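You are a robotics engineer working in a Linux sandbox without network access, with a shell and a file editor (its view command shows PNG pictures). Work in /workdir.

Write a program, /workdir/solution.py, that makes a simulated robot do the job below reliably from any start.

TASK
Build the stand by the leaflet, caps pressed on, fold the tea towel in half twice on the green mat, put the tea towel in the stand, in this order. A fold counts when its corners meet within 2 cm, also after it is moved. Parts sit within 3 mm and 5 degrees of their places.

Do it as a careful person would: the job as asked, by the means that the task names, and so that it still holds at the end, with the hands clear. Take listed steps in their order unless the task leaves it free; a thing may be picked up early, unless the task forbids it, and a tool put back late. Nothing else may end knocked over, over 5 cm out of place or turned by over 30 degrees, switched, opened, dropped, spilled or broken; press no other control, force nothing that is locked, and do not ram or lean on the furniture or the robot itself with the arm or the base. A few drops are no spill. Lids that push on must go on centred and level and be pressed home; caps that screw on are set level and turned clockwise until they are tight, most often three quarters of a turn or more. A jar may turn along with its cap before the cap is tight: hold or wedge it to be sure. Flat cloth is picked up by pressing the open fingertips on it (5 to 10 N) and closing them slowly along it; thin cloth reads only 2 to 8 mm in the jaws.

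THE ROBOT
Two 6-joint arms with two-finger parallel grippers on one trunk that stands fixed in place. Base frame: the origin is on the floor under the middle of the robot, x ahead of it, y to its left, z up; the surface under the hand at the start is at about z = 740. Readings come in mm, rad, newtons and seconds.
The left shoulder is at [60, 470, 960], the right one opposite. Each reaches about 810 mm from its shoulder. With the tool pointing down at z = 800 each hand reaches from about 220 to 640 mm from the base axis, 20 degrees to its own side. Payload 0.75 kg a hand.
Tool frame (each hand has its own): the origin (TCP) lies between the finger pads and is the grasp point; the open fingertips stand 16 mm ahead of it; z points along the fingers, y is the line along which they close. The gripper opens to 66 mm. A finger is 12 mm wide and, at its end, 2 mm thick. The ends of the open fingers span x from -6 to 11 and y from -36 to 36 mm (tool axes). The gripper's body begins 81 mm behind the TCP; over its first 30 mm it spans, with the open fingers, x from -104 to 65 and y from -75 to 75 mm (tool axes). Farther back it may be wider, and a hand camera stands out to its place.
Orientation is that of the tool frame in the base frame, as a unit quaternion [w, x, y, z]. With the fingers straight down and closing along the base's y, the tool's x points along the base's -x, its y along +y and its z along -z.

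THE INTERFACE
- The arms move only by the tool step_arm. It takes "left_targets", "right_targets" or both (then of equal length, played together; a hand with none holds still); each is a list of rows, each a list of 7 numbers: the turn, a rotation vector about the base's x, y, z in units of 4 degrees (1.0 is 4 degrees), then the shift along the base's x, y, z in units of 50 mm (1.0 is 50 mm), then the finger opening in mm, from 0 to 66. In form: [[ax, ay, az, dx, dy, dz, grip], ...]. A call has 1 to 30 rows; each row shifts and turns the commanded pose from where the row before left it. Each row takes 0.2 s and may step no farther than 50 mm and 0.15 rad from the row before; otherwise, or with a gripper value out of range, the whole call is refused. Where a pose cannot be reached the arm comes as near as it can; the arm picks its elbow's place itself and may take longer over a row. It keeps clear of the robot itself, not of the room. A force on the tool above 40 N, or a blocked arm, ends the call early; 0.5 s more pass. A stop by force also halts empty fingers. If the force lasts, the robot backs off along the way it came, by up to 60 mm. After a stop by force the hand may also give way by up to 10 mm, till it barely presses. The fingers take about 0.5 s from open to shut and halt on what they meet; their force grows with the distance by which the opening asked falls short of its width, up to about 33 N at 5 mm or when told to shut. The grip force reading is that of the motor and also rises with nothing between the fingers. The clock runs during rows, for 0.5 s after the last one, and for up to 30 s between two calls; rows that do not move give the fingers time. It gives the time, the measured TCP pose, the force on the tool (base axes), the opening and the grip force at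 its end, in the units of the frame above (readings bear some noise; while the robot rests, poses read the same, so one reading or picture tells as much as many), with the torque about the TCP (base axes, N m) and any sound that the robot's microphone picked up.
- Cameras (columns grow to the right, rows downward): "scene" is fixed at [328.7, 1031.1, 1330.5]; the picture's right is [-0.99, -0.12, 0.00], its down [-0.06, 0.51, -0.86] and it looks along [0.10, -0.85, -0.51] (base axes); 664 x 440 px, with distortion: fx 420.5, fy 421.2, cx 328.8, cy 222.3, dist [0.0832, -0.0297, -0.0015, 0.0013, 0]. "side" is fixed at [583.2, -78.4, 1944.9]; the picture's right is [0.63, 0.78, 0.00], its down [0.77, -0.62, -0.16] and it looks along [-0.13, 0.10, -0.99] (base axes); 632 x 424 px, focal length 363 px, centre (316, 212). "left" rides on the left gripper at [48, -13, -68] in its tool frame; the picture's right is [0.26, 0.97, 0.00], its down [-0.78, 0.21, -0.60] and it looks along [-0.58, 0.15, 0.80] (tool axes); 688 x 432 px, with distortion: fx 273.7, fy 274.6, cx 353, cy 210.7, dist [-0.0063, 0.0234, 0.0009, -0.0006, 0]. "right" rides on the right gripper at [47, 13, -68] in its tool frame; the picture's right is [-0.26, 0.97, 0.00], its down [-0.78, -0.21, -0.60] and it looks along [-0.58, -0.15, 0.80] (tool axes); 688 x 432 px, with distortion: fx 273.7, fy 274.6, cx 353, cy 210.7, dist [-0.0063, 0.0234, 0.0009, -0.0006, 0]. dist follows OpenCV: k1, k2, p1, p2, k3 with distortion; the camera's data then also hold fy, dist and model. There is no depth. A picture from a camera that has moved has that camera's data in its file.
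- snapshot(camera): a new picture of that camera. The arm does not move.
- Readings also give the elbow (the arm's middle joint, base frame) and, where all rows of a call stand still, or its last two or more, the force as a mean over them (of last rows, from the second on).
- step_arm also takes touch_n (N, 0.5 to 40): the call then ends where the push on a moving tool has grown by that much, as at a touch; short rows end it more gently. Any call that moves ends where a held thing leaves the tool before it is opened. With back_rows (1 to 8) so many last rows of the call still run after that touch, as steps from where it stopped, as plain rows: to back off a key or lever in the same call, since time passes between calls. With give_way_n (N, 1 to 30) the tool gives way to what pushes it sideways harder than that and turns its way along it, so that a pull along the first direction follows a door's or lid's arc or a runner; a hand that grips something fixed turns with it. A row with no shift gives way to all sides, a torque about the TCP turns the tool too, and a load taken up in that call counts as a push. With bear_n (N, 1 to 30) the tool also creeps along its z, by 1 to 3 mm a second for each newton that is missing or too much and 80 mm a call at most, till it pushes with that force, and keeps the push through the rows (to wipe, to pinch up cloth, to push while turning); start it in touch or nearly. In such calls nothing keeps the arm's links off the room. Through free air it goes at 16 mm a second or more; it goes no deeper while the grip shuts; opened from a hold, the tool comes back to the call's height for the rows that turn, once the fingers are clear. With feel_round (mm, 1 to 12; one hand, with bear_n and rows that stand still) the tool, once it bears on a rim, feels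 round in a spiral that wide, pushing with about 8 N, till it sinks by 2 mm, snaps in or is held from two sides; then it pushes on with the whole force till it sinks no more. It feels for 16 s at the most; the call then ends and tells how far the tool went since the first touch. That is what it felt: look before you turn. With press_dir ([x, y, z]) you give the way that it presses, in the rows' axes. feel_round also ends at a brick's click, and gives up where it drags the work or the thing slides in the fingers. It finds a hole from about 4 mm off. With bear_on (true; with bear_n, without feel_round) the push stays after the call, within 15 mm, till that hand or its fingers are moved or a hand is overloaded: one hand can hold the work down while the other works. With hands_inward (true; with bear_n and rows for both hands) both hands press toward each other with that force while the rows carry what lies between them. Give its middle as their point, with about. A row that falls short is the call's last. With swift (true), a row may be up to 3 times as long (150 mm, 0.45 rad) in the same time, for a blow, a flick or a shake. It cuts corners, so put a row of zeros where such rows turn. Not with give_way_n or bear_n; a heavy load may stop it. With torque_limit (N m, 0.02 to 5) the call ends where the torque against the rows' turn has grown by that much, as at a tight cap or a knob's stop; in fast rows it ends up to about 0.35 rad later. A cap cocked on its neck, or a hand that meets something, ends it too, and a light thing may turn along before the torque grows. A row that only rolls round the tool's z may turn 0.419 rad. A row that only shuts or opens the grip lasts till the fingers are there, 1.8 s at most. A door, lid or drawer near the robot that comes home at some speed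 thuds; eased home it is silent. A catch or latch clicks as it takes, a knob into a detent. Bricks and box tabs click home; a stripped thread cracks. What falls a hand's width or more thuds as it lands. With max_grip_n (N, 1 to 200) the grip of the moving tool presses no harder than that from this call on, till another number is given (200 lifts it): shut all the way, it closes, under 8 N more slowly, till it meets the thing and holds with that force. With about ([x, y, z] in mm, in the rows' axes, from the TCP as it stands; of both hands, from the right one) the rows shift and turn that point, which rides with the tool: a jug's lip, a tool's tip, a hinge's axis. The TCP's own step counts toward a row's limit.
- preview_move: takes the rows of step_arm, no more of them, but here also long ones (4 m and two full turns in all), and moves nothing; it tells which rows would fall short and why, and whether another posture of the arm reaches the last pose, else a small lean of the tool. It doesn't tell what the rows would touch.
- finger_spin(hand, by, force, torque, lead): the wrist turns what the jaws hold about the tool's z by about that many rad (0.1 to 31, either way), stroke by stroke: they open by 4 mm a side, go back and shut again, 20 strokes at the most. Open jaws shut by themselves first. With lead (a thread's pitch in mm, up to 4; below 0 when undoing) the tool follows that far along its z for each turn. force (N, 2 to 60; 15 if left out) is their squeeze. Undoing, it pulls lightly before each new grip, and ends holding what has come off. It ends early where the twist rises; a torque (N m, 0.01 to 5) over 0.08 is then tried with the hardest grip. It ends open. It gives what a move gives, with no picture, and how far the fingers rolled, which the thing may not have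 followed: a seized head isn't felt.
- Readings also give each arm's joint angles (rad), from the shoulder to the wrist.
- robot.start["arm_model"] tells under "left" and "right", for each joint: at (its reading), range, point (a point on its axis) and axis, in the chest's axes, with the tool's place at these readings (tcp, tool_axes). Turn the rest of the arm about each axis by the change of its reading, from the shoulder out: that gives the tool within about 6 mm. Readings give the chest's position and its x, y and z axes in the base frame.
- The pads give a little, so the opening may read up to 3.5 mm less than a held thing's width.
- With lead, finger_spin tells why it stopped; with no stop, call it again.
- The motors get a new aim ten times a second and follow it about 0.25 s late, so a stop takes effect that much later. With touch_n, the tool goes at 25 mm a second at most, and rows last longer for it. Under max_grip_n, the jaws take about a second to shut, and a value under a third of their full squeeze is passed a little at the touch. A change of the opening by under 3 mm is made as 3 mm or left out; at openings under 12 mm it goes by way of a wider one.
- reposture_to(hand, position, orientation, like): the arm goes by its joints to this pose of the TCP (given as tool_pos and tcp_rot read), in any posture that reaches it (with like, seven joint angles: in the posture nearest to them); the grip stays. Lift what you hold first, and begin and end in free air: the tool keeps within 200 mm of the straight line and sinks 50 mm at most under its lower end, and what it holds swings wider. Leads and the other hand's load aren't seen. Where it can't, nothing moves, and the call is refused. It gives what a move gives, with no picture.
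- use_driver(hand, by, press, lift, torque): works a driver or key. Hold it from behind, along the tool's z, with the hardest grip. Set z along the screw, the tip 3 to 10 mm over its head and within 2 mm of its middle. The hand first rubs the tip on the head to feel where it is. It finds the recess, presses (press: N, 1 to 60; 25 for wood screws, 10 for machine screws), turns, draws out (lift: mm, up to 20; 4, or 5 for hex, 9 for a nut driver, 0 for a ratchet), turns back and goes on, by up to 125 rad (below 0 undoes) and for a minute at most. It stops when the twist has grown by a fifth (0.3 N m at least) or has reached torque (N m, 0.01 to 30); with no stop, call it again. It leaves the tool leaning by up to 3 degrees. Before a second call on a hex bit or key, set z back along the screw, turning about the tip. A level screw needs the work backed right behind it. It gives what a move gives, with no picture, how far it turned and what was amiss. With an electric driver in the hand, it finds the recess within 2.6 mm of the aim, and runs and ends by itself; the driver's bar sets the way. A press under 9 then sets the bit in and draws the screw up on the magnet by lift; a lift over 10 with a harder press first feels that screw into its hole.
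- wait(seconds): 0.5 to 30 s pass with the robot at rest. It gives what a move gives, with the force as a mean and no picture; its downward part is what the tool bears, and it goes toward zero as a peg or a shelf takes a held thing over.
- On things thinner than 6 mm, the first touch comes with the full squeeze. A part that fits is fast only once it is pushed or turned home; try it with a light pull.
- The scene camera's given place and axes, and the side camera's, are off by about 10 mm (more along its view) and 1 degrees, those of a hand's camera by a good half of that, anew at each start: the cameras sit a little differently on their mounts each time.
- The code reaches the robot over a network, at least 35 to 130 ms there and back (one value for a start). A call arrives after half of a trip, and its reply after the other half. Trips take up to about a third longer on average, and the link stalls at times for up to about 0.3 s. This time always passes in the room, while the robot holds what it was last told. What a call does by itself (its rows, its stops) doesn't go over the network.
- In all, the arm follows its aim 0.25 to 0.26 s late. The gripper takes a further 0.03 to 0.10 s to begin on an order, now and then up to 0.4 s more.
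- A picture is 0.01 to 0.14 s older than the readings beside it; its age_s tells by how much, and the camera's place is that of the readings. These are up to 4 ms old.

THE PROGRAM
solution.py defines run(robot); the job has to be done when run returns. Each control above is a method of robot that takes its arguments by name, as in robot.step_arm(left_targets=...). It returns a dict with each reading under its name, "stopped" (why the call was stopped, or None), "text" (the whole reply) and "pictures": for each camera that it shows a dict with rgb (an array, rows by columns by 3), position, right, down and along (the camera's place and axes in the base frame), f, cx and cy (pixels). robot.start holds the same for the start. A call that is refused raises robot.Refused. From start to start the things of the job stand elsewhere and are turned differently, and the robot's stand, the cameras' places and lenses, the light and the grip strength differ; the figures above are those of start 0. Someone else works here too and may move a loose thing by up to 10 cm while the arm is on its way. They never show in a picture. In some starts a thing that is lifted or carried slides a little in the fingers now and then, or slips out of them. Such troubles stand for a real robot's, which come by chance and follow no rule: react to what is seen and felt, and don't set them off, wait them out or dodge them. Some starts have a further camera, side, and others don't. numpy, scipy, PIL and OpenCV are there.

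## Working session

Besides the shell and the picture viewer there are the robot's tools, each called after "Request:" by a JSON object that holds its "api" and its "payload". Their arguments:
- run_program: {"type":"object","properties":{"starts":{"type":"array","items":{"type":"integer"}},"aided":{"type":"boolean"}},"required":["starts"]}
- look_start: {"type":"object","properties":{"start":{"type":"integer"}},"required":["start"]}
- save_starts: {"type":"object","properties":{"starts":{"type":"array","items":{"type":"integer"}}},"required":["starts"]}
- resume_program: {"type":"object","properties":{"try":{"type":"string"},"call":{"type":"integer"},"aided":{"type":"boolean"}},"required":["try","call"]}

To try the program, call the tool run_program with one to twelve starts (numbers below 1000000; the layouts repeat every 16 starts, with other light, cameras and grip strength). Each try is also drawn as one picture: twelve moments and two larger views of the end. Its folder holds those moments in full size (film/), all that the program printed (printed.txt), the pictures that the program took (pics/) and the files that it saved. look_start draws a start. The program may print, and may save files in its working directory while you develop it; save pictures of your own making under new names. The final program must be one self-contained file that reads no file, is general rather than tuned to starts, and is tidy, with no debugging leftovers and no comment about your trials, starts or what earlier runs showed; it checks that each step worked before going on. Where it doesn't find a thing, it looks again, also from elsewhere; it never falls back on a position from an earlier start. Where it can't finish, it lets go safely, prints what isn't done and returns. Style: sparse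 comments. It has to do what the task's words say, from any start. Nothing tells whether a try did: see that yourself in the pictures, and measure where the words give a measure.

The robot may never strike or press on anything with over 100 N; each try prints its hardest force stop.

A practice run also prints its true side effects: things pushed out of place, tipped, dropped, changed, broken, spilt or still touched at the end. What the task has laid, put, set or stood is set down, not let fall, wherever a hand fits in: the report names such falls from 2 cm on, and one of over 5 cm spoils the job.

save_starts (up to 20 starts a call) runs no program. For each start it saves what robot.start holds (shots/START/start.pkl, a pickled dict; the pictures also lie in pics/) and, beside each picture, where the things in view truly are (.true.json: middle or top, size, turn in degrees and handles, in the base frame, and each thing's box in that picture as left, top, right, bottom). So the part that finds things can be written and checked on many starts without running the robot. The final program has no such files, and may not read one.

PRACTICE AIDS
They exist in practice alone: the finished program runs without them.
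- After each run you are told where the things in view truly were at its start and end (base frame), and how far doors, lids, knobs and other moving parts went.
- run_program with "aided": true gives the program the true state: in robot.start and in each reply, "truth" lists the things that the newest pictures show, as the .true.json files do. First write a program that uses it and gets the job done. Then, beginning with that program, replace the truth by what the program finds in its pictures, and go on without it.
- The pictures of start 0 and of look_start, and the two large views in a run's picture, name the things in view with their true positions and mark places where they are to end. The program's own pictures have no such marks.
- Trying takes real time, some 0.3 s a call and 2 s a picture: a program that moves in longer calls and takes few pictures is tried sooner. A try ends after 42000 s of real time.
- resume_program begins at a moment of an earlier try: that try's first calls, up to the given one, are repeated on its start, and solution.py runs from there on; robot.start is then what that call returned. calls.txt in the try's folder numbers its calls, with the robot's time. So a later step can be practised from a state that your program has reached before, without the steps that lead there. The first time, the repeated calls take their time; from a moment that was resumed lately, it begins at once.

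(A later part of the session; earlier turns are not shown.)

Request:
{"api": "run_program", "payload": {"starts": [282,283,284,285,286,287,288,289,290,291,292,293], "aided": true}}

```text
start 282: the program ran to its end; ended at 2034 s after 1194 calls; force stops 0; side effects: none; picture: runs/148_start282/film.png
truly, at the start (base frame, mm): stand middle [441.0, -409.0, 779.0], turned -89.0 degrees; long slat middle [285.0, 395.0, 754.0], turned -90.0 degrees; long slat middle [328.0, 395.0, 754.0], turned -90.0 degrees; long slat middle [371.0, 395.0, 754.0], turned -90.0 degrees; long slat middle [413.0, 395.0, 754.0], turned -90.0 degrees; short slat middle [456.0, 435.0, 754.0], turned -90.0 degrees; short slat middle [499.0, 435.0, 754.0], turned -90.0 degrees; short slat middle [630.0, 238.0, 753.0], turned -7.0 degrees; short slat middle [728.0, 476.0, 745.0], turned -80.0 degrees; price board middle [441.0, -409.0, 778.0], turned -89.0 degrees; dowel cap middle [480.0, 270.0, 758.0], turned -90.0 degrees; dowel cap middle [655.0, 333.0, 749.0], turned 128.0 degrees; tea towel middle [415.0, -22.0, 741.0], its own corners [[251.0, 170.0, 741.0], [294.0, -228.0, 741.0], [570.0, -210.0, 741.0], [528.0, 189.0, 741.0]], 100% lying open; green mat top [435.0, -20.0, 740.0], turned -90.0 degrees; stand top [441.0, -409.0, 752.0], turned -89.0 degrees; slat board middle [435.0, 395.0, 744.0], turned -90.0 degrees
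truly, at the end (base frame, mm): stand middle [430.0, -409.0, 779.0], turned -87.0 degrees; long slat middle [435.0, -509.0, 757.0], turned -177.0 degrees; long slat middle [426.0, -309.0, 757.0], turned -177.0 degrees; long slat middle [436.0, -509.0, 779.0], turned -177.0 degrees; long slat middle [426.0, -308.0, 779.0], turned -177.0 degrees; short slat middle [560.0, -403.0, 768.0], turned -87.0 degrees; short slat middle [300.0, -415.0, 768.0], turned -87.0 degrees; short slat middle [561.0, -403.0, 790.0], turned -87.0 degrees; short slat middle [300.0, -416.0, 790.0], turned -87.0 degrees; price board middle [560.0, -403.0, 822.0], turned -87.0 degrees; dowel cap middle [305.0, -515.0, 806.0], turned 172.0 degrees; dowel cap middle [296.0, -315.0, 806.0], turned 59.0 degrees; tea towel middle [433.0, -418.0, 760.0], its own corners [[338.0, -351.0, 753.0], [345.0, -357.0, 762.0], [340.0, -357.0, 757.0], [341.0, -353.0, 755.0]], 24% lying open; green mat top [435.0, -20.0, 740.0], turned -90.0 degrees; stand top [430.0, -409.0, 752.0], turned -87.0 degrees; slat board middle [435.0, 395.0, 744.0], turned -90.0 degrees

start 283: the program ran to its end; ended at 2118 s after 1292 calls; force stops 0; side effects: none; picture: runs/148_start283/film.png
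truly, at the start (base frame, mm): stand middle [446.0, -311.0, 779.0], turned -92.0 degrees; long slat middle [307.0, 431.0, 754.0], turned -80.0 degrees; long slat middle [349.0, 439.0, 754.0], turned -80.0 degrees; long slat middle [391.0, 447.0, 754.0], turned -80.0 degrees; long slat middle [433.0, 454.0, 754.0], turned -80.0 degrees; short slat middle [468.0, 502.0, 754.0], turned -80.0 degrees; short slat middle [510.0, 509.0, 754.0], turned -80.0 degrees; short slat middle [552.0, 517.0, 754.0], turned -80.0 degrees; short slat middle [639.0, 469.0, 751.0], turned -72.0 degrees; price board middle [446.0, -311.0, 778.0], turned -92.0 degrees; dowel cap middle [578.0, 361.0, 758.0], turned 63.0 degrees; dowel cap middle [614.0, 301.0, 749.0], turned -111.0 degrees; tea towel middle [456.0, 2.0, 741.0], its own corners [[274.0, 176.0, 741.0], [357.0, -210.0, 762.0], [628.0, -169.0, 741.0], [547.0, 223.0, 741.0]], 100% lying open; green mat top [435.0, 30.0, 740.0], turned -90.0 degrees; stand top [446.0, -311.0, 752.0], turned -92.0 degrees; slat board middle [455.0, 458.0, 744.0], turned -80.0 degrees
truly, at the end (base frame, mm): stand middle [442.0, -310.0, 779.0], turned -90.0 degrees; long slat middle [442.0, -410.0, 757.0], turned 180.0 degrees; long slat middle [443.0, -210.0, 757.0], turned 180.0 degrees; long slat middle [442.0, -411.0, 779.0], turned 180.0 degrees; long slat middle [444.0, -210.0, 779.0], turned 180.0 degrees; short slat middle [572.0, -311.0, 768.0], turned -91.0 degrees; short slat middle [311.0, -310.0, 768.0], turned -90.0 degrees; short slat middle [572.0, -312.0, 790.0], turned -90.0 degrees; short slat middle [311.0, -310.0, 790.0], turned -90.0 degrees; price board middle [572.0, -312.0, 822.0], turned -90.0 degrees; dowel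 cap middle [313.0, -209.0, 806.0], turned 19.0 degrees; dowel cap middle [311.0, -409.0, 806.0], turned 165.0 degrees; tea towel middle [445.0, -316.0, 758.0], its own corners [[351.0, -247.0, 753.0], [363.0, -242.0, 763.0], [353.0, -247.0, 756.0], [358.0, -252.0, 755.0]], 26% lying open; green mat top [435.0, 30.0, 740.0], turned -90.0 degrees; stand top [442.0, -310.0, 752.0], turned -90.0 degrees; slat board middle [455.0, 458.0, 744.0], turned -80.0 degrees

start 284: the program ran to its end; ended at 1897 s after 1130 calls; force stops 0; side effects: none; picture: runs/148_start284/film.png
truly, at the start (base frame, mm): stand middle [481.0, -457.0, 779.0], turned -79.0 degrees; long slat middle [315.0, 302.0, 745.0], turned 96.0 degrees; long slat middle [391.0, 348.0, 754.0], turned -82.0 degrees; long slat middle [434.0, 354.0, 754.0], turned -82.0 degrees; long slat middle [476.0, 360.0, 754.0], turned -82.0 degrees; short slat middle [513.0, 406.0, 754.0], turned -82.0 degrees; short slat middle [555.0, 412.0, 754.0], turned -82.0 degrees; short slat middle [597.0, 418.0, 754.0], turned -82.0 degrees; short slat middle [680.0, 393.0, 751.0], turned -69.0 degrees; price board middle [481.0, -457.0, 778.0], turned -79.0 degrees; dowel cap middle [575.0, 238.0, 758.0], turned -51.0 degrees; dowel cap middle [651.0, 239.0, 758.0], turned 46.0 degrees; tea towel middle [481.0, -37.0, 741.0], its own corners [[408.0, 201.0, 757.0], [288.0, -178.0, 741.0], [550.0, -270.0, 741.0], [668.0, 111.0, 741.0]], 100% lying open; green mat top [485.0, -70.0, 740.0], turned -90.0 degrees; stand top [481.0, -457.0, 752.0], turned -79.0 degrees; slat board middle [497.0, 363.0, 744.0], turned -82.0 degrees
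truly, at the end (base frame, mm): stand middle [470.0, -460.0, 779.0], turned -77.0 degrees; long slat middle [492.0, -557.0, 757.0], turned 13.0 degrees; long slat middle [449.0, -362.0, 757.0], turned -167.0 degrees; long slat middle [491.0, -558.0, 779.0], turned -167.0 degrees; long slat middle [448.0, -362.0, 779.0], turned -167.0 degrees; short slat middle [597.0, -432.0, 768.0], turned -77.0 degrees; short slat middle [343.0, -487.0, 768.0], turned 103.0 degrees; short slat middle [597.0, -431.0, 790.0], turned -77.0 degrees; short slat middle [342.0, -488.0, 790.0], turned 103.0 degrees; price board middle [596.0, -430.0, 822.0], turned -77.0 degrees; dowel cap middle [365.0, -586.0, 806.0], turned -155.0 degrees; dowel cap middle [321.0, -391.0, 806.0], turned -34.0 degrees; tea towel middle [477.0, -467.0, 758.0], its own corners [[367.0, -423.0, 753.0], [376.0, -426.0, 763.0], [372.0, -422.0, 757.0], [372.0, -426.0, 755.0]], 26% lying open; green mat top [485.0, -70.0, 740.0], turned -90.0 degrees; stand top [470.0, -460.0, 752.0], turned -77.0 degrees; slat board middle [497.0, 363.0, 744.0], turned -82.0 degrees

start 285: the program ran to its end; ended at 1873 s after 1129 calls; force stops 0; side effects: none; picture: runs/148_start285/film.png
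truly, at the start (base frame, mm): stand middle [410.0, -343.0, 779.0], turned -89.0 degrees; long slat middle [281.0, 477.0, 754.0], turned -93.0 degrees; long slat middle [324.0, 475.0, 754.0], turned -93.0 degrees; long slat middle [367.0, 472.0, 754.0], turned -93.0 degrees; long slat middle [409.0, 470.0, 754.0], turned -93.0 degrees; short slat middle [746.0, 437.0, 745.0], turned 68.0 degrees; short slat middle [497.0, 506.0, 754.0], turned -93.0 degrees; short slat middle [539.0, 504.0, 754.0], turned -93.0 degrees; short slat middle [582.0, 502.0, 754.0], turned -93.0 degrees; price board middle [410.0, -343.0, 778.0], turned -89.0 degrees; dowel cap middle [452.0, 323.0, 758.0], turned -36.0 degrees; dowel cap middle [568.0, 324.0, 758.0], turned 119.0 degrees; tea towel middle [412.0, -16.0, 741.0], its own corners [[233.0, 162.0, 741.0], [308.0, -231.0, 742.0], [582.0, -190.0, 741.0], [507.0, 205.0, 741.0]], 100% lying open; green mat top [435.0, 30.0, 740.0], turned -90.0 degrees; stand top [410.0, -343.0, 752.0], turned -89.0 degrees
truly, at the end (base frame, mm): stand middle [393.0, -344.0, 779.0], turned -88.0 degrees; long slat middle [397.0, -443.0, 757.0], turned -178.0 degrees; long slat middle [390.0, -243.0, 757.0], turned -178.0 degrees; long slat middle [397.0, -443.0, 779.0], turned -178.0 degrees; long slat middle [390.0, -243.0, 779.0], turned -178.0 degrees; short slat middle [262.0, -347.0, 790.0], turned -88.0 degrees; short slat middle [523.0, -339.0, 768.0], turned -88.0 degrees; short slat middle [263.0, -348.0, 768.0], turned -88.0 degrees; short slat middle [523.0, -339.0, 790.0], turned -88.0 degrees; price board middle [523.0, -339.0, 822.0], turned -88.0 degrees; dowel cap middle [266.0, -448.0, 806.0], turned -129.0 degrees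; dowel cap middle [260.0, -248.0, 806.0], turned 24.0 degrees; tea towel middle [397.0, -351.0, 757.0], its own corners [[300.0, -280.0, 753.0], [311.0, -288.0, 764.0], [304.0, -289.0, 758.0], [303.0, -284.0, 755.0]], 28% lying open; green mat top [435.0, 30.0, 740.0], turned -90.0 degrees; stand top [393.0, -344.0, 752.0], turned -88.0 degrees; slat board middle [431.0, 469.0, 744.0], turned -93.0 degrees

start 286: the program ran to its end; ended at 1624 s after 984 calls; force stops 0; side effects: none; picture: runs/148_start286/film.png
truly, at the start (base frame, mm): stand middle [426.0, -362.0, 779.0], turned -79.0 degrees; long slat middle [308.0, 405.0, 755.0], turned -89.0 degrees; long slat middle [351.0, 406.0, 754.0], turned -90.0 degrees; long slat middle [394.0, 351.0, 754.0], turned -89.0 degrees; long slat middle [436.0, 406.0, 754.0], turned -90.0 degrees; short slat middle [479.0, 447.0, 754.0], turned -90.0 degrees; short slat middle [522.0, 447.0, 754.0], turned -90.0 degrees; short slat middle [564.0, 447.0, 754.0], turned -90.0 degrees; short slat middle [603.0, 493.0, 754.0], turned -91.0 degrees; price board middle [426.0, -362.0, 778.0], turned -79.0 degrees; dowel cap middle [503.0, 300.0, 758.0], turned 128.0 degrees; dowel cap middle [581.0, 302.0, 758.0], turned -156.0 degrees; tea towel middle [418.0, 38.0, 741.0], its own corners [[313.0, 266.0, 750.0], [246.0, -128.0, 741.0], [517.0, -184.0, 741.0], [583.0, 211.0, 741.0]], 100% lying open; green mat top [435.0, -20.0, 740.0], turned -90.0 degrees; stand top [426.0, -362.0, 752.0], turned -79.0 degrees
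truly, at the end (base frame, mm): stand middle [421.0, -364.0, 779.0], turned -78.0 degrees; long slat middle [442.0, -461.0, 757.0], turned -168.0 degrees; long slat middle [401.0, -266.0, 757.0], turned -168.0 degrees; long slat middle [441.0, -461.0, 779.0], turned -168.0 degrees; long slat middle [401.0, -265.0, 779.0], turned -168.0 degrees; short slat middle [548.0, -337.0, 768.0], turned -78.0 degrees; short slat middle [293.0, -391.0, 768.0], turned -78.0 degrees; short slat middle [547.0, -337.0, 790.0], turned -78.0 degrees; short slat middle [293.0, -391.0, 790.0], turned -78.0 degrees; price board middle [547.0, -337.0, 822.0], turned -78.0 degrees; dowel cap middle [314.0, -488.0, 806.0], turned 28.0 degrees; dowel cap middle [273.0, -293.0, 806.0], turned 145.0 degrees; tea towel middle [427.0, -368.0, 758.0], its own corners [[316.0, -330.0, 753.0], [323.0, -328.0, 764.0], [317.0, -327.0, 757.0], [323.0, -341.0, 755.0]], 26% lying open; green mat top [435.0, -20.0, 740.0], turned -90.0 degrees; stand top [421.0, -364.0, 752.0], turned -78.0 degrees; slat board middle [458.0, 406.0, 744.0], turned -90.0 degrees

start 287: the program ran to its end; ended at 1838 s after 1083 calls; force stops 0; side effects: none; picture: runs/148_start287/film.png
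truly, at the start (base frame, mm): stand middle [499.0, -368.0, 779.0], turned -113.0 degrees; long slat middle [344.0, 441.0, 754.0], turned -88.0 degrees; long slat middle [386.0, 443.0, 754.0], turned -88.0 degrees; long slat middle [429.0, 444.0, 754.0], turned -88.0 degrees; long slat middle [472.0, 445.0, 754.0], turned -88.0 degrees; short slat middle [514.0, 486.0, 754.0], turned -88.0 degrees; short slat middle [556.0, 488.0, 754.0], turned -88.0 degrees; short slat middle [603.0, 345.0, 754.0], turned -86.0 degrees; short slat middle [642.0, 490.0, 754.0], turned -88.0 degrees; price board middle [499.0, -368.0, 778.0], turned -113.0 degrees; dowel cap middle [540.0, 296.0, 758.0], turned -163.0 degrees; dowel cap middle [734.0, 379.0, 749.0], turned -129.0 degrees; tea towel middle [481.0, -11.0, 741.0], its own corners [[366.0, 214.0, 741.0], [317.0, -185.0, 741.0], [590.0, -229.0, 741.0], [640.0, 169.0, 741.0]], 100% lying open; green mat top [485.0, 30.0, 740.0], turned -90.0 degrees; stand top [499.0, -368.0, 752.0], turned -113.0 degrees; slat board middle [494.0, 446.0, 744.0], turned -88.0 degrees
truly, at the end (base frame, mm): stand middle [493.0, -366.0, 779.0], turned -112.0 degrees; long slat middle [457.0, -459.0, 757.0], turned 158.0 degrees; long slat middle [530.0, -273.0, 757.0], turned 158.0 degrees; long slat middle [456.0, -460.0, 779.0], turned 158.0 degrees; long slat middle [531.0, -273.0, 779.0], turned 158.0 degrees; short slat middle [615.0, -414.0, 768.0], turned -112.0 degrees; short slat middle [371.0, -319.0, 768.0], turned -112.0 degrees; short slat middle [614.0, -414.0, 790.0], turned -112.0 degrees; short slat middle [372.0, -318.0, 790.0], turned -112.0 degrees; price board middle [613.0, -414.0, 822.0], turned -112.0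 degrees; dowel cap middle [335.0, -411.0, 806.0], turned 123.0 degrees; dowel cap middle [409.0, -225.0, 806.0], turned 169.0 degrees; tea towel middle [496.0, -372.0, 758.0], its own corners [[436.0, -274.0, 753.0], [443.0, -276.0, 759.0], [441.0, -270.0, 757.0], [440.0, -274.0, 755.0]], 26% lying open; green mat top [485.0, 30.0, 740.0], turned -90.0 degrees; stand top [493.0, -366.0, 752.0], turned -112.0 degrees; slat board middle [494.0, 446.0, 744.0], turned -88.0 degrees

start 288: the program ran to its end; ended at 1570 s after 948 calls; force stops 0; side effects: none; picture: runs/148_start288/film.png
truly, at the start (base frame, mm): stand middle [499.0, -343.0, 779.0], turned -97.0 degrees; long slat middle [328.0, 433.0, 754.0], turned -87.0 degrees; long slat middle [371.0, 435.0, 754.0], turned -87.0 degrees; long slat middle [414.0, 437.0, 754.0], turned -87.0 degrees; long slat middle [456.0, 440.0, 754.0], turned -87.0 degrees; short slat middle [497.0, 482.0, 754.0], turned -87.0 degrees; short slat middle [540.0, 484.0, 754.0], turned -87.0 degrees; short slat middle [582.0, 487.0, 754.0], turned -87.0 degrees; short slat middle [628.0, 520.0, 754.0], turned 86.0 degrees; price board middle [499.0, -343.0, 778.0], turned -97.0 degrees; dowel cap middle [514.0, 296.0, 758.0], turned -160.0 degrees; dowel cap middle [627.0, 310.0, 758.0], turned -46.0 degrees; tea towel middle [433.0, 32.0, 741.0], its own corners [[327.0, 261.0, 741.0], [263.0, -134.0, 733.0], [533.0, -190.0, 741.0], [599.0, 206.0, 741.0]], 100% lying open; green mat top [485.0, 30.0, 740.0], turned -90.0 degrees; stand top [499.0, -343.0, 752.0], turned -97.0 degrees
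truly, at the end (base frame, mm): stand middle [498.0, -345.0, 779.0], turned -98.0 degrees; long slat middle [486.0, -443.0, 757.0], turned 172.0 degrees; long slat middle [511.0, -246.0, 757.0], turned 172.0 degrees; long slat middle [485.0, -444.0, 779.0], turned 172.0 degrees; long slat middle [512.0, -245.0, 779.0], turned 172.0 degrees; short slat middle [626.0, -362.0, 768.0], turned -98.0 degrees; short slat middle [369.0, -328.0, 768.0], turned -98.0 degrees; short slat middle [627.0, -362.0, 790.0], turned -98.0 degrees; short slat middle [369.0, -327.0, 790.0], turned 82.0 degrees; price board middle [626.0, -361.0, 822.0], turned -98.0 degrees; dowel cap middle [356.0, -427.0, 806.0], turned 124.0 degrees; dowel cap middle [382.0, -229.0, 806.0], turned -100.0 degrees; tea towel middle [515.0, -360.0, 758.0], its own corners [[433.0, -286.0, 753.0], [427.0, -286.0, 761.0], [425.0, -273.0, 754.0], [438.0, -289.0, 755.0]], 27% lying open; green mat top [485.0, 30.0, 740.0], turned -90.0 degrees; stand top [498.0, -345.0, 752.0], turned -98.0 degrees; slat board middle [478.0, 441.0, 744.0], turned -87.0 degrees

start 289: the program ran to its end; ended at 1461 s after 865 calls; force stops 0; side effects: none; picture: runs/148_start289/film.png
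truly, at the start (base frame, mm): stand middle [416.0, -447.0, 779.0], turned -88.0 degrees; long slat middle [296.0, 313.0, 755.0], turned -88.0 degrees; long slat middle [339.0, 315.0, 755.0], turned -88.0 degrees; long slat middle [381.0, 316.0, 755.0], turned -88.0 degrees; long slat middle [424.0, 317.0, 755.0], turned -88.0 degrees; short slat middle [466.0, 358.0, 755.0], turned -88.0 degrees; short slat middle [746.0, 321.0, 745.0], turned 77.0 degrees; short slat middle [554.0, 219.0, 755.0], turned -89.0 degrees; short slat middle [638.0, 433.0, 745.0], turned -80.0 degrees; price board middle [416.0, -447.0, 778.0], turned -88.0 degrees; dowel cap middle [470.0, 206.0, 759.0], turned -132.0 degrees; dowel cap middle [596.0, 246.0, 759.0], turned -10.0 degrees; tea towel middle [420.0, -58.0, 741.0], its own corners [[224.0, 102.0, 741.0], [339.0, -283.0, 741.0], [607.0, -213.0, 741.0], [492.0, 171.0, 740.0]], 100% lying open; green mat top [435.0, -70.0, 740.0], turned -90.0 degrees; stand top [416.0, -447.0, 752.0], turned -88.0 degrees; slat board middle [446.0, 317.0, 745.0], turned -88.0 degrees
truly, at the end (base frame, mm): stand middle [415.0, -448.0, 779.0], turned -89.0 degrees; long slat middle [418.0, -548.0, 757.0], turned -179.0 degrees; long slat middle [413.0, -347.0, 757.0], turned -179.0 degrees; long slat middle [417.0, -548.0, 779.0], turned -179.0 degrees; long slat middle [414.0, -347.0, 779.0], turned -179.0 degrees; short slat middle [544.0, -445.0, 768.0], turned -89.0 degrees; short slat middle [746.0, 321.0, 745.0], turned 77.0 degrees; short slat middle [285.0, -451.0, 768.0], turned -89.0 degrees; short slat middle [545.0, -445.0, 790.0], turned -89.0 degrees; price board middle [420.0, -638.0, 766.0], turned -179.0 degrees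; dowel cap middle [466.0, 204.0, 758.0], turned -133.0 degrees; dowel cap middle [593.0, 242.0, 758.0], turned -11.0 degrees; tea towel middle [455.0, -60.0, 741.0], its own corners [[304.0, 137.0, 741.0], [326.0, -261.0, 741.0], [600.0, -245.0, 741.0], [577.0, 140.0, 741.0]], 100% lying open; green mat top [435.0, -70.0, 740.0], turned -90.0 degrees; stand top [415.0, -448.0, 752.0], turned -89.0 degrees; slat board middle [444.0, 316.0, 744.0], turned -89.0 degrees
Stopped at part 8 of the stand: the left arm cannot reach [768. 310. 761.]. Not done: part 8 of the stand, part 9 of the stand, cap 1, cap 2, the first fold, the second fold, smoothing the hem, matching the corners, putting the towel in the stand, tidying it there, final.

start 290: the program ran to its end; ended at 2017 s after 1209 calls; force stops 0; side effects: none; picture: runs/148_start290/film.png
truly, at the start (base frame, mm): stand middle [503.0, -452.0, 779.0], turned -92.0 degrees; long slat middle [317.0, 219.0, 754.0], turned 80.0 degrees; long slat middle [376.0, 346.0, 754.0], turned -91.0 degrees; long slat middle [419.0, 346.0, 754.0], turned -91.0 degrees; long slat middle [462.0, 345.0, 754.0], turned -91.0 degrees; short slat middle [505.0, 384.0, 754.0], turned -91.0 degrees; short slat middle [548.0, 384.0, 754.0], turned -91.0 degrees; short slat middle [628.0, 419.0, 754.0], turned -96.0 degrees; short slat middle [716.0, 313.0, 745.0], turned 92.0 degrees; price board middle [503.0, -452.0, 778.0], turned -92.0 degrees; dowel cap middle [547.0, 194.0, 758.0], turned 164.0 degrees; dowel cap middle [609.0, 207.0, 758.0], turned 115.0 degrees; tea towel middle [490.0, -91.0, 741.0], its own corners [[287.0, 60.0, 741.0], [418.0, -320.0, 741.0], [683.0, -240.0, 745.0],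 [553.0, 140.0, 741.0]], 100% lying open; green mat top [485.0, -70.0, 740.0], turned -90.0 degrees; stand top [503.0, -452.0, 752.0], turned -92.0 degrees; slat board middle [483.0, 345.0, 744.0], turned -91.0 degrees
truly, at the end (base frame, mm): stand middle [489.0, -449.0, 779.0], turned -90.0 degrees; long slat middle [489.0, -349.0, 757.0], turned 0.0 degrees; long slat middle [490.0, -548.0, 757.0], turned -180.0 degrees; long slat middle [490.0, -550.0, 779.0], turned -180.0 degrees; long slat middle [489.0, -348.0, 779.0], turned -180.0 degrees; short slat middle [620.0, -449.0, 768.0], turned -90.0 degrees; short slat middle [360.0, -450.0, 768.0], turned -90.0 degrees; short slat middle [620.0, -449.0, 790.0], turned -90.0 degrees; short slat middle [358.0, -449.0, 790.0], turned 90.0 degrees; price board middle [620.0, -449.0, 822.0], turned -90.0 degrees; dowel cap middle [360.0, -550.0, 806.0], turned 74.0 degrees; dowel cap middle [358.0, -350.0, 806.0], turned 57.0 degrees; tea towel middle [487.0, -446.0, 758.0], its own corners [[393.0, -380.0, 753.0], [403.0, -387.0, 764.0], [395.0, -386.0, 761.0], [394.0, -385.0, 756.0]], 24% lying open; green mat top [485.0, -70.0, 740.0], turned -90.0 degrees; stand top [489.0, -449.0, 752.0], turned -90.0 degrees; slat board middle [483.0, 345.0, 744.0], turned -91.0 degrees

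start 291: the program ran to its end; ended at 2253 s after 1340 calls; force stops 0; side effects: none; picture: runs/148_start291/film.png
truly, at the start (base frame, mm): stand middle [405.0, -316.0, 779.0], turned -94.0 degrees; long slat middle [285.0, 445.0, 754.0], turned -90.0 degrees; long slat middle [328.0, 445.0, 754.0], turned -90.0 degrees; long slat middle [370.0, 445.0, 754.0], turned -90.0 degrees; long slat middle [413.0, 445.0, 754.0], turned -90.0 degrees; short slat middle [456.0, 485.0, 754.0], turned -90.0 degrees; short slat middle [499.0, 485.0, 754.0], turned -90.0 degrees; short slat middle [542.0, 485.0, 754.0], turned -90.0 degrees; short slat middle [620.0, 514.0, 751.0], turned -103.0 degrees; price board middle [405.0, -316.0, 778.0], turned -94.0 degrees; dowel cap middle [459.0, 288.0, 758.0], turned 162.0 degrees; dowel cap middle [674.0, 353.0, 749.0], turned -136.0 degrees; tea towel middle [377.0, 69.0, 740.0], its own corners [[295.0, 304.0, 760.0], [210.0, -77.0, 705.0], [453.0, -161.0, 741.0], [559.0, 225.0, 741.0]], 100% lying open; green mat top [435.0, 30.0, 740.0], turned -90.0 degrees; stand top [405.0, -316.0, 752.0], turned -94.0 degrees
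truly, at the end (base frame, mm): stand middle [395.0, -317.0, 779.0], turned -93.0 degrees; long slat middle [391.0, -416.0, 757.0], turned 177.0 degrees; long slat middle [401.0, -218.0, 757.0], turned 177.0 degrees; long slat middle [391.0, -417.0, 779.0], turned 177.0 degrees; long slat middle [401.0, -217.0, 779.0], turned 177.0 degrees; short slat middle [525.0, -325.0, 768.0], turned -93.0 degrees; short slat middle [266.0, -311.0, 768.0], turned -93.0 degrees; short slat middle [525.0, -325.0, 790.0], turned -93.0 degrees; short slat middle [265.0, -310.0, 790.0], turned 87.0 degrees; price board middle [525.0, -325.0, 822.0], turned -93.0 degrees; dowel cap middle [260.0, -410.0, 806.0], turned 88.0 degrees; dowel cap middle [271.0, -211.0, 806.0], turned 169.0 degrees; tea towel middle [401.0, -326.0, 757.0], its own corners [[309.0, -254.0, 753.0], [316.0, -259.0, 765.0], [315.0, -257.0, 756.0], [317.0, -259.0, 755.0]], 25% lying open; green mat top [435.0, 30.0, 740.0], turned -90.0 degrees; stand top [395.0, -317.0, 752.0], turned -93.0 degrees; slat board middle [435.0, 445.0, 744.0], turned -90.0 degrees

start 292: the program ran to its end; ended at 1630 s after 958 calls; force stops 0; side effects: none; picture: runs/148_start292/film.png
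truly, at the start (base frame, mm): stand middle [430.0, -313.0, 779.0], turned -94.0 degrees; long slat middle [283.0, 462.0, 754.0], turned -87.0 degrees; long slat middle [326.0, 464.0, 754.0], turned -87.0 degrees; long slat middle [368.0, 467.0, 754.0], turned -87.0 degrees; long slat middle [411.0, 469.0, 754.0], turned -87.0 degrees; short slat middle [452.0, 511.0, 754.0], turned -87.0 degrees; short slat middle [494.0, 514.0, 754.0], turned -87.0 degrees; short slat middle [537.0, 516.0, 754.0], turned -87.0 degrees; short slat middle [580.0, 518.0, 754.0], turned -87.0 degrees; price board middle [430.0, -313.0, 778.0], turned -94.0 degrees; dowel cap middle [518.0, 356.0, 758.0], turned 86.0 degrees; dowel cap middle [741.0, 383.0, 749.0], turned -113.0 degrees; tea towel middle [420.0, 69.0, 741.0], its own corners [[259.0, 263.0, 741.0], [296.0, -135.0, 741.0], [572.0, -121.0, 741.0], [535.0, 279.0, 741.0]], 100% lying open; green mat top [435.0, 30.0, 740.0], turned -90.0 degrees; stand top [430.0, -313.0, 752.0], turned -94.0 degrees; slat board middle [433.0, 470.0, 744.0], turned -87.0 degrees
truly, at the end (base frame, mm): stand middle [423.0, -313.0, 779.0], turned -95.0 degrees; long slat middle [416.0, -412.0, 757.0], turned 176.0 degrees; long slat middle [430.0, -214.0, 757.0], turned 175.0 degrees; long slat middle [414.0, -413.0, 779.0], turned 175.0 degrees; long slat middle [430.0, -212.0, 779.0], turned 175.0 degrees; short slat middle [552.0, -324.0, 768.0], turned -95.0 degrees; short slat middle [294.0, -301.0, 768.0], turned -95.0 degrees; short slat middle [552.0, -324.0, 790.0], turned -95.0 degrees; short slat middle [292.0, -303.0, 790.0], turned -95.0 degrees; price board middle [552.0, -324.0, 822.0], turned -95.0 degrees; dowel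 cap middle [285.0, -402.0, 806.0], turned 2.0 degrees; dowel cap middle [301.0, -203.0, 806.0], turned -169.0 degrees; tea towel middle [429.0, -321.0, 758.0], its own corners [[336.0, -253.0, 753.0], [338.0, -250.0, 764.0], [331.0, -249.0, 759.0], [343.0, -262.0, 755.0]], 26% lying open; green mat top [435.0, 30.0, 740.0], turned -90.0 degrees; stand top [423.0, -313.0, 752.0], turned -95.0 degrees; slat board middle [433.0, 470.0, 744.0], turned -87.0 degrees

start 293: the program ran to its end; ended at 1666 s after 955 calls; force stops 1, the hardest at 43 N; side effects: none; picture: runs/148_start293/film.png
truly, at the start (base frame, mm): stand middle [500.0, -488.0, 779.0], turned -97.0 degrees; long slat middle [338.0, 315.0, 754.0], turned -89.0 degrees; long slat middle [380.0, 316.0, 754.0], turned -89.0 degrees; long slat middle [423.0, 316.0, 754.0], turned -89.0 degrees; long slat middle [466.0, 317.0, 754.0], turned -89.0 degrees; short slat middle [508.0, 357.0, 754.0], turned -89.0 degrees; short slat middle [551.0, 358.0, 754.0], turned -89.0 degrees; short slat middle [594.0, 358.0, 754.0], turned -89.0 degrees; short slat middle [723.0, 323.0, 751.0], turned 159.0 degrees; price board middle [500.0, -488.0, 778.0], turned -97.0 degrees; dowel cap middle [534.0, 192.0, 758.0], turned -89.0 degrees; dowel cap middle [708.0, 175.0, 749.0], turned 138.0 degrees; tea towel middle [446.0, -78.0, 741.0], its own corners [[371.0, 160.0, 753.0], [257.0, -220.0, 727.0], [515.0, -311.0, 741.0], [633.0, 72.0, 741.0]], 100% lying open; green mat top [485.0, -120.0, 740.0], turned -90.0 degrees; stand top [500.0, -488.0, 752.0], turned -97.0 degrees
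truly, at the end (base frame, mm): stand middle [488.0, -484.0, 779.0], turned -95.0 degrees; long slat middle [480.0, -583.0, 757.0], turned 175.0 degrees; long slat middle [496.0, -384.0, 757.0], turned 175.0 degrees; long slat middle [479.0, -584.0, 779.0], turned 175.0 degrees; long slat middle [497.0, -384.0, 779.0], turned 175.0 degrees; short slat middle [617.0, -495.0, 768.0], turned -95.0 degrees; short slat middle [358.0, -474.0, 768.0], turned -95.0 degrees; short slat middle [618.0, -495.0, 790.0], turned -95.0 degrees; short slat middle [357.0, -474.0, 790.0], turned 85.0 degrees; price board middle [617.0, -494.0, 822.0], turned -95.0 degrees; dowel cap middle [350.0, -573.0, 806.0], turned 178.0 degrees; dowel cap middle [366.0, -374.0, 806.0], turned 75.0 degrees; tea towel middle [492.0, -490.0, 759.0], its own corners [[400.0, -420.0, 753.0], [412.0, -418.0, 763.0], [407.0, -417.0, 759.0], [404.0, -422.0, 755.0]], 25% lying open; green mat top [485.0, -120.0, 740.0], turned -90.0 degrees; stand top [488.0, -484.0, 752.0], turned -95.0 degrees; slat board middle [488.0, 317.0, 744.0], turned -89.0 degrees
```

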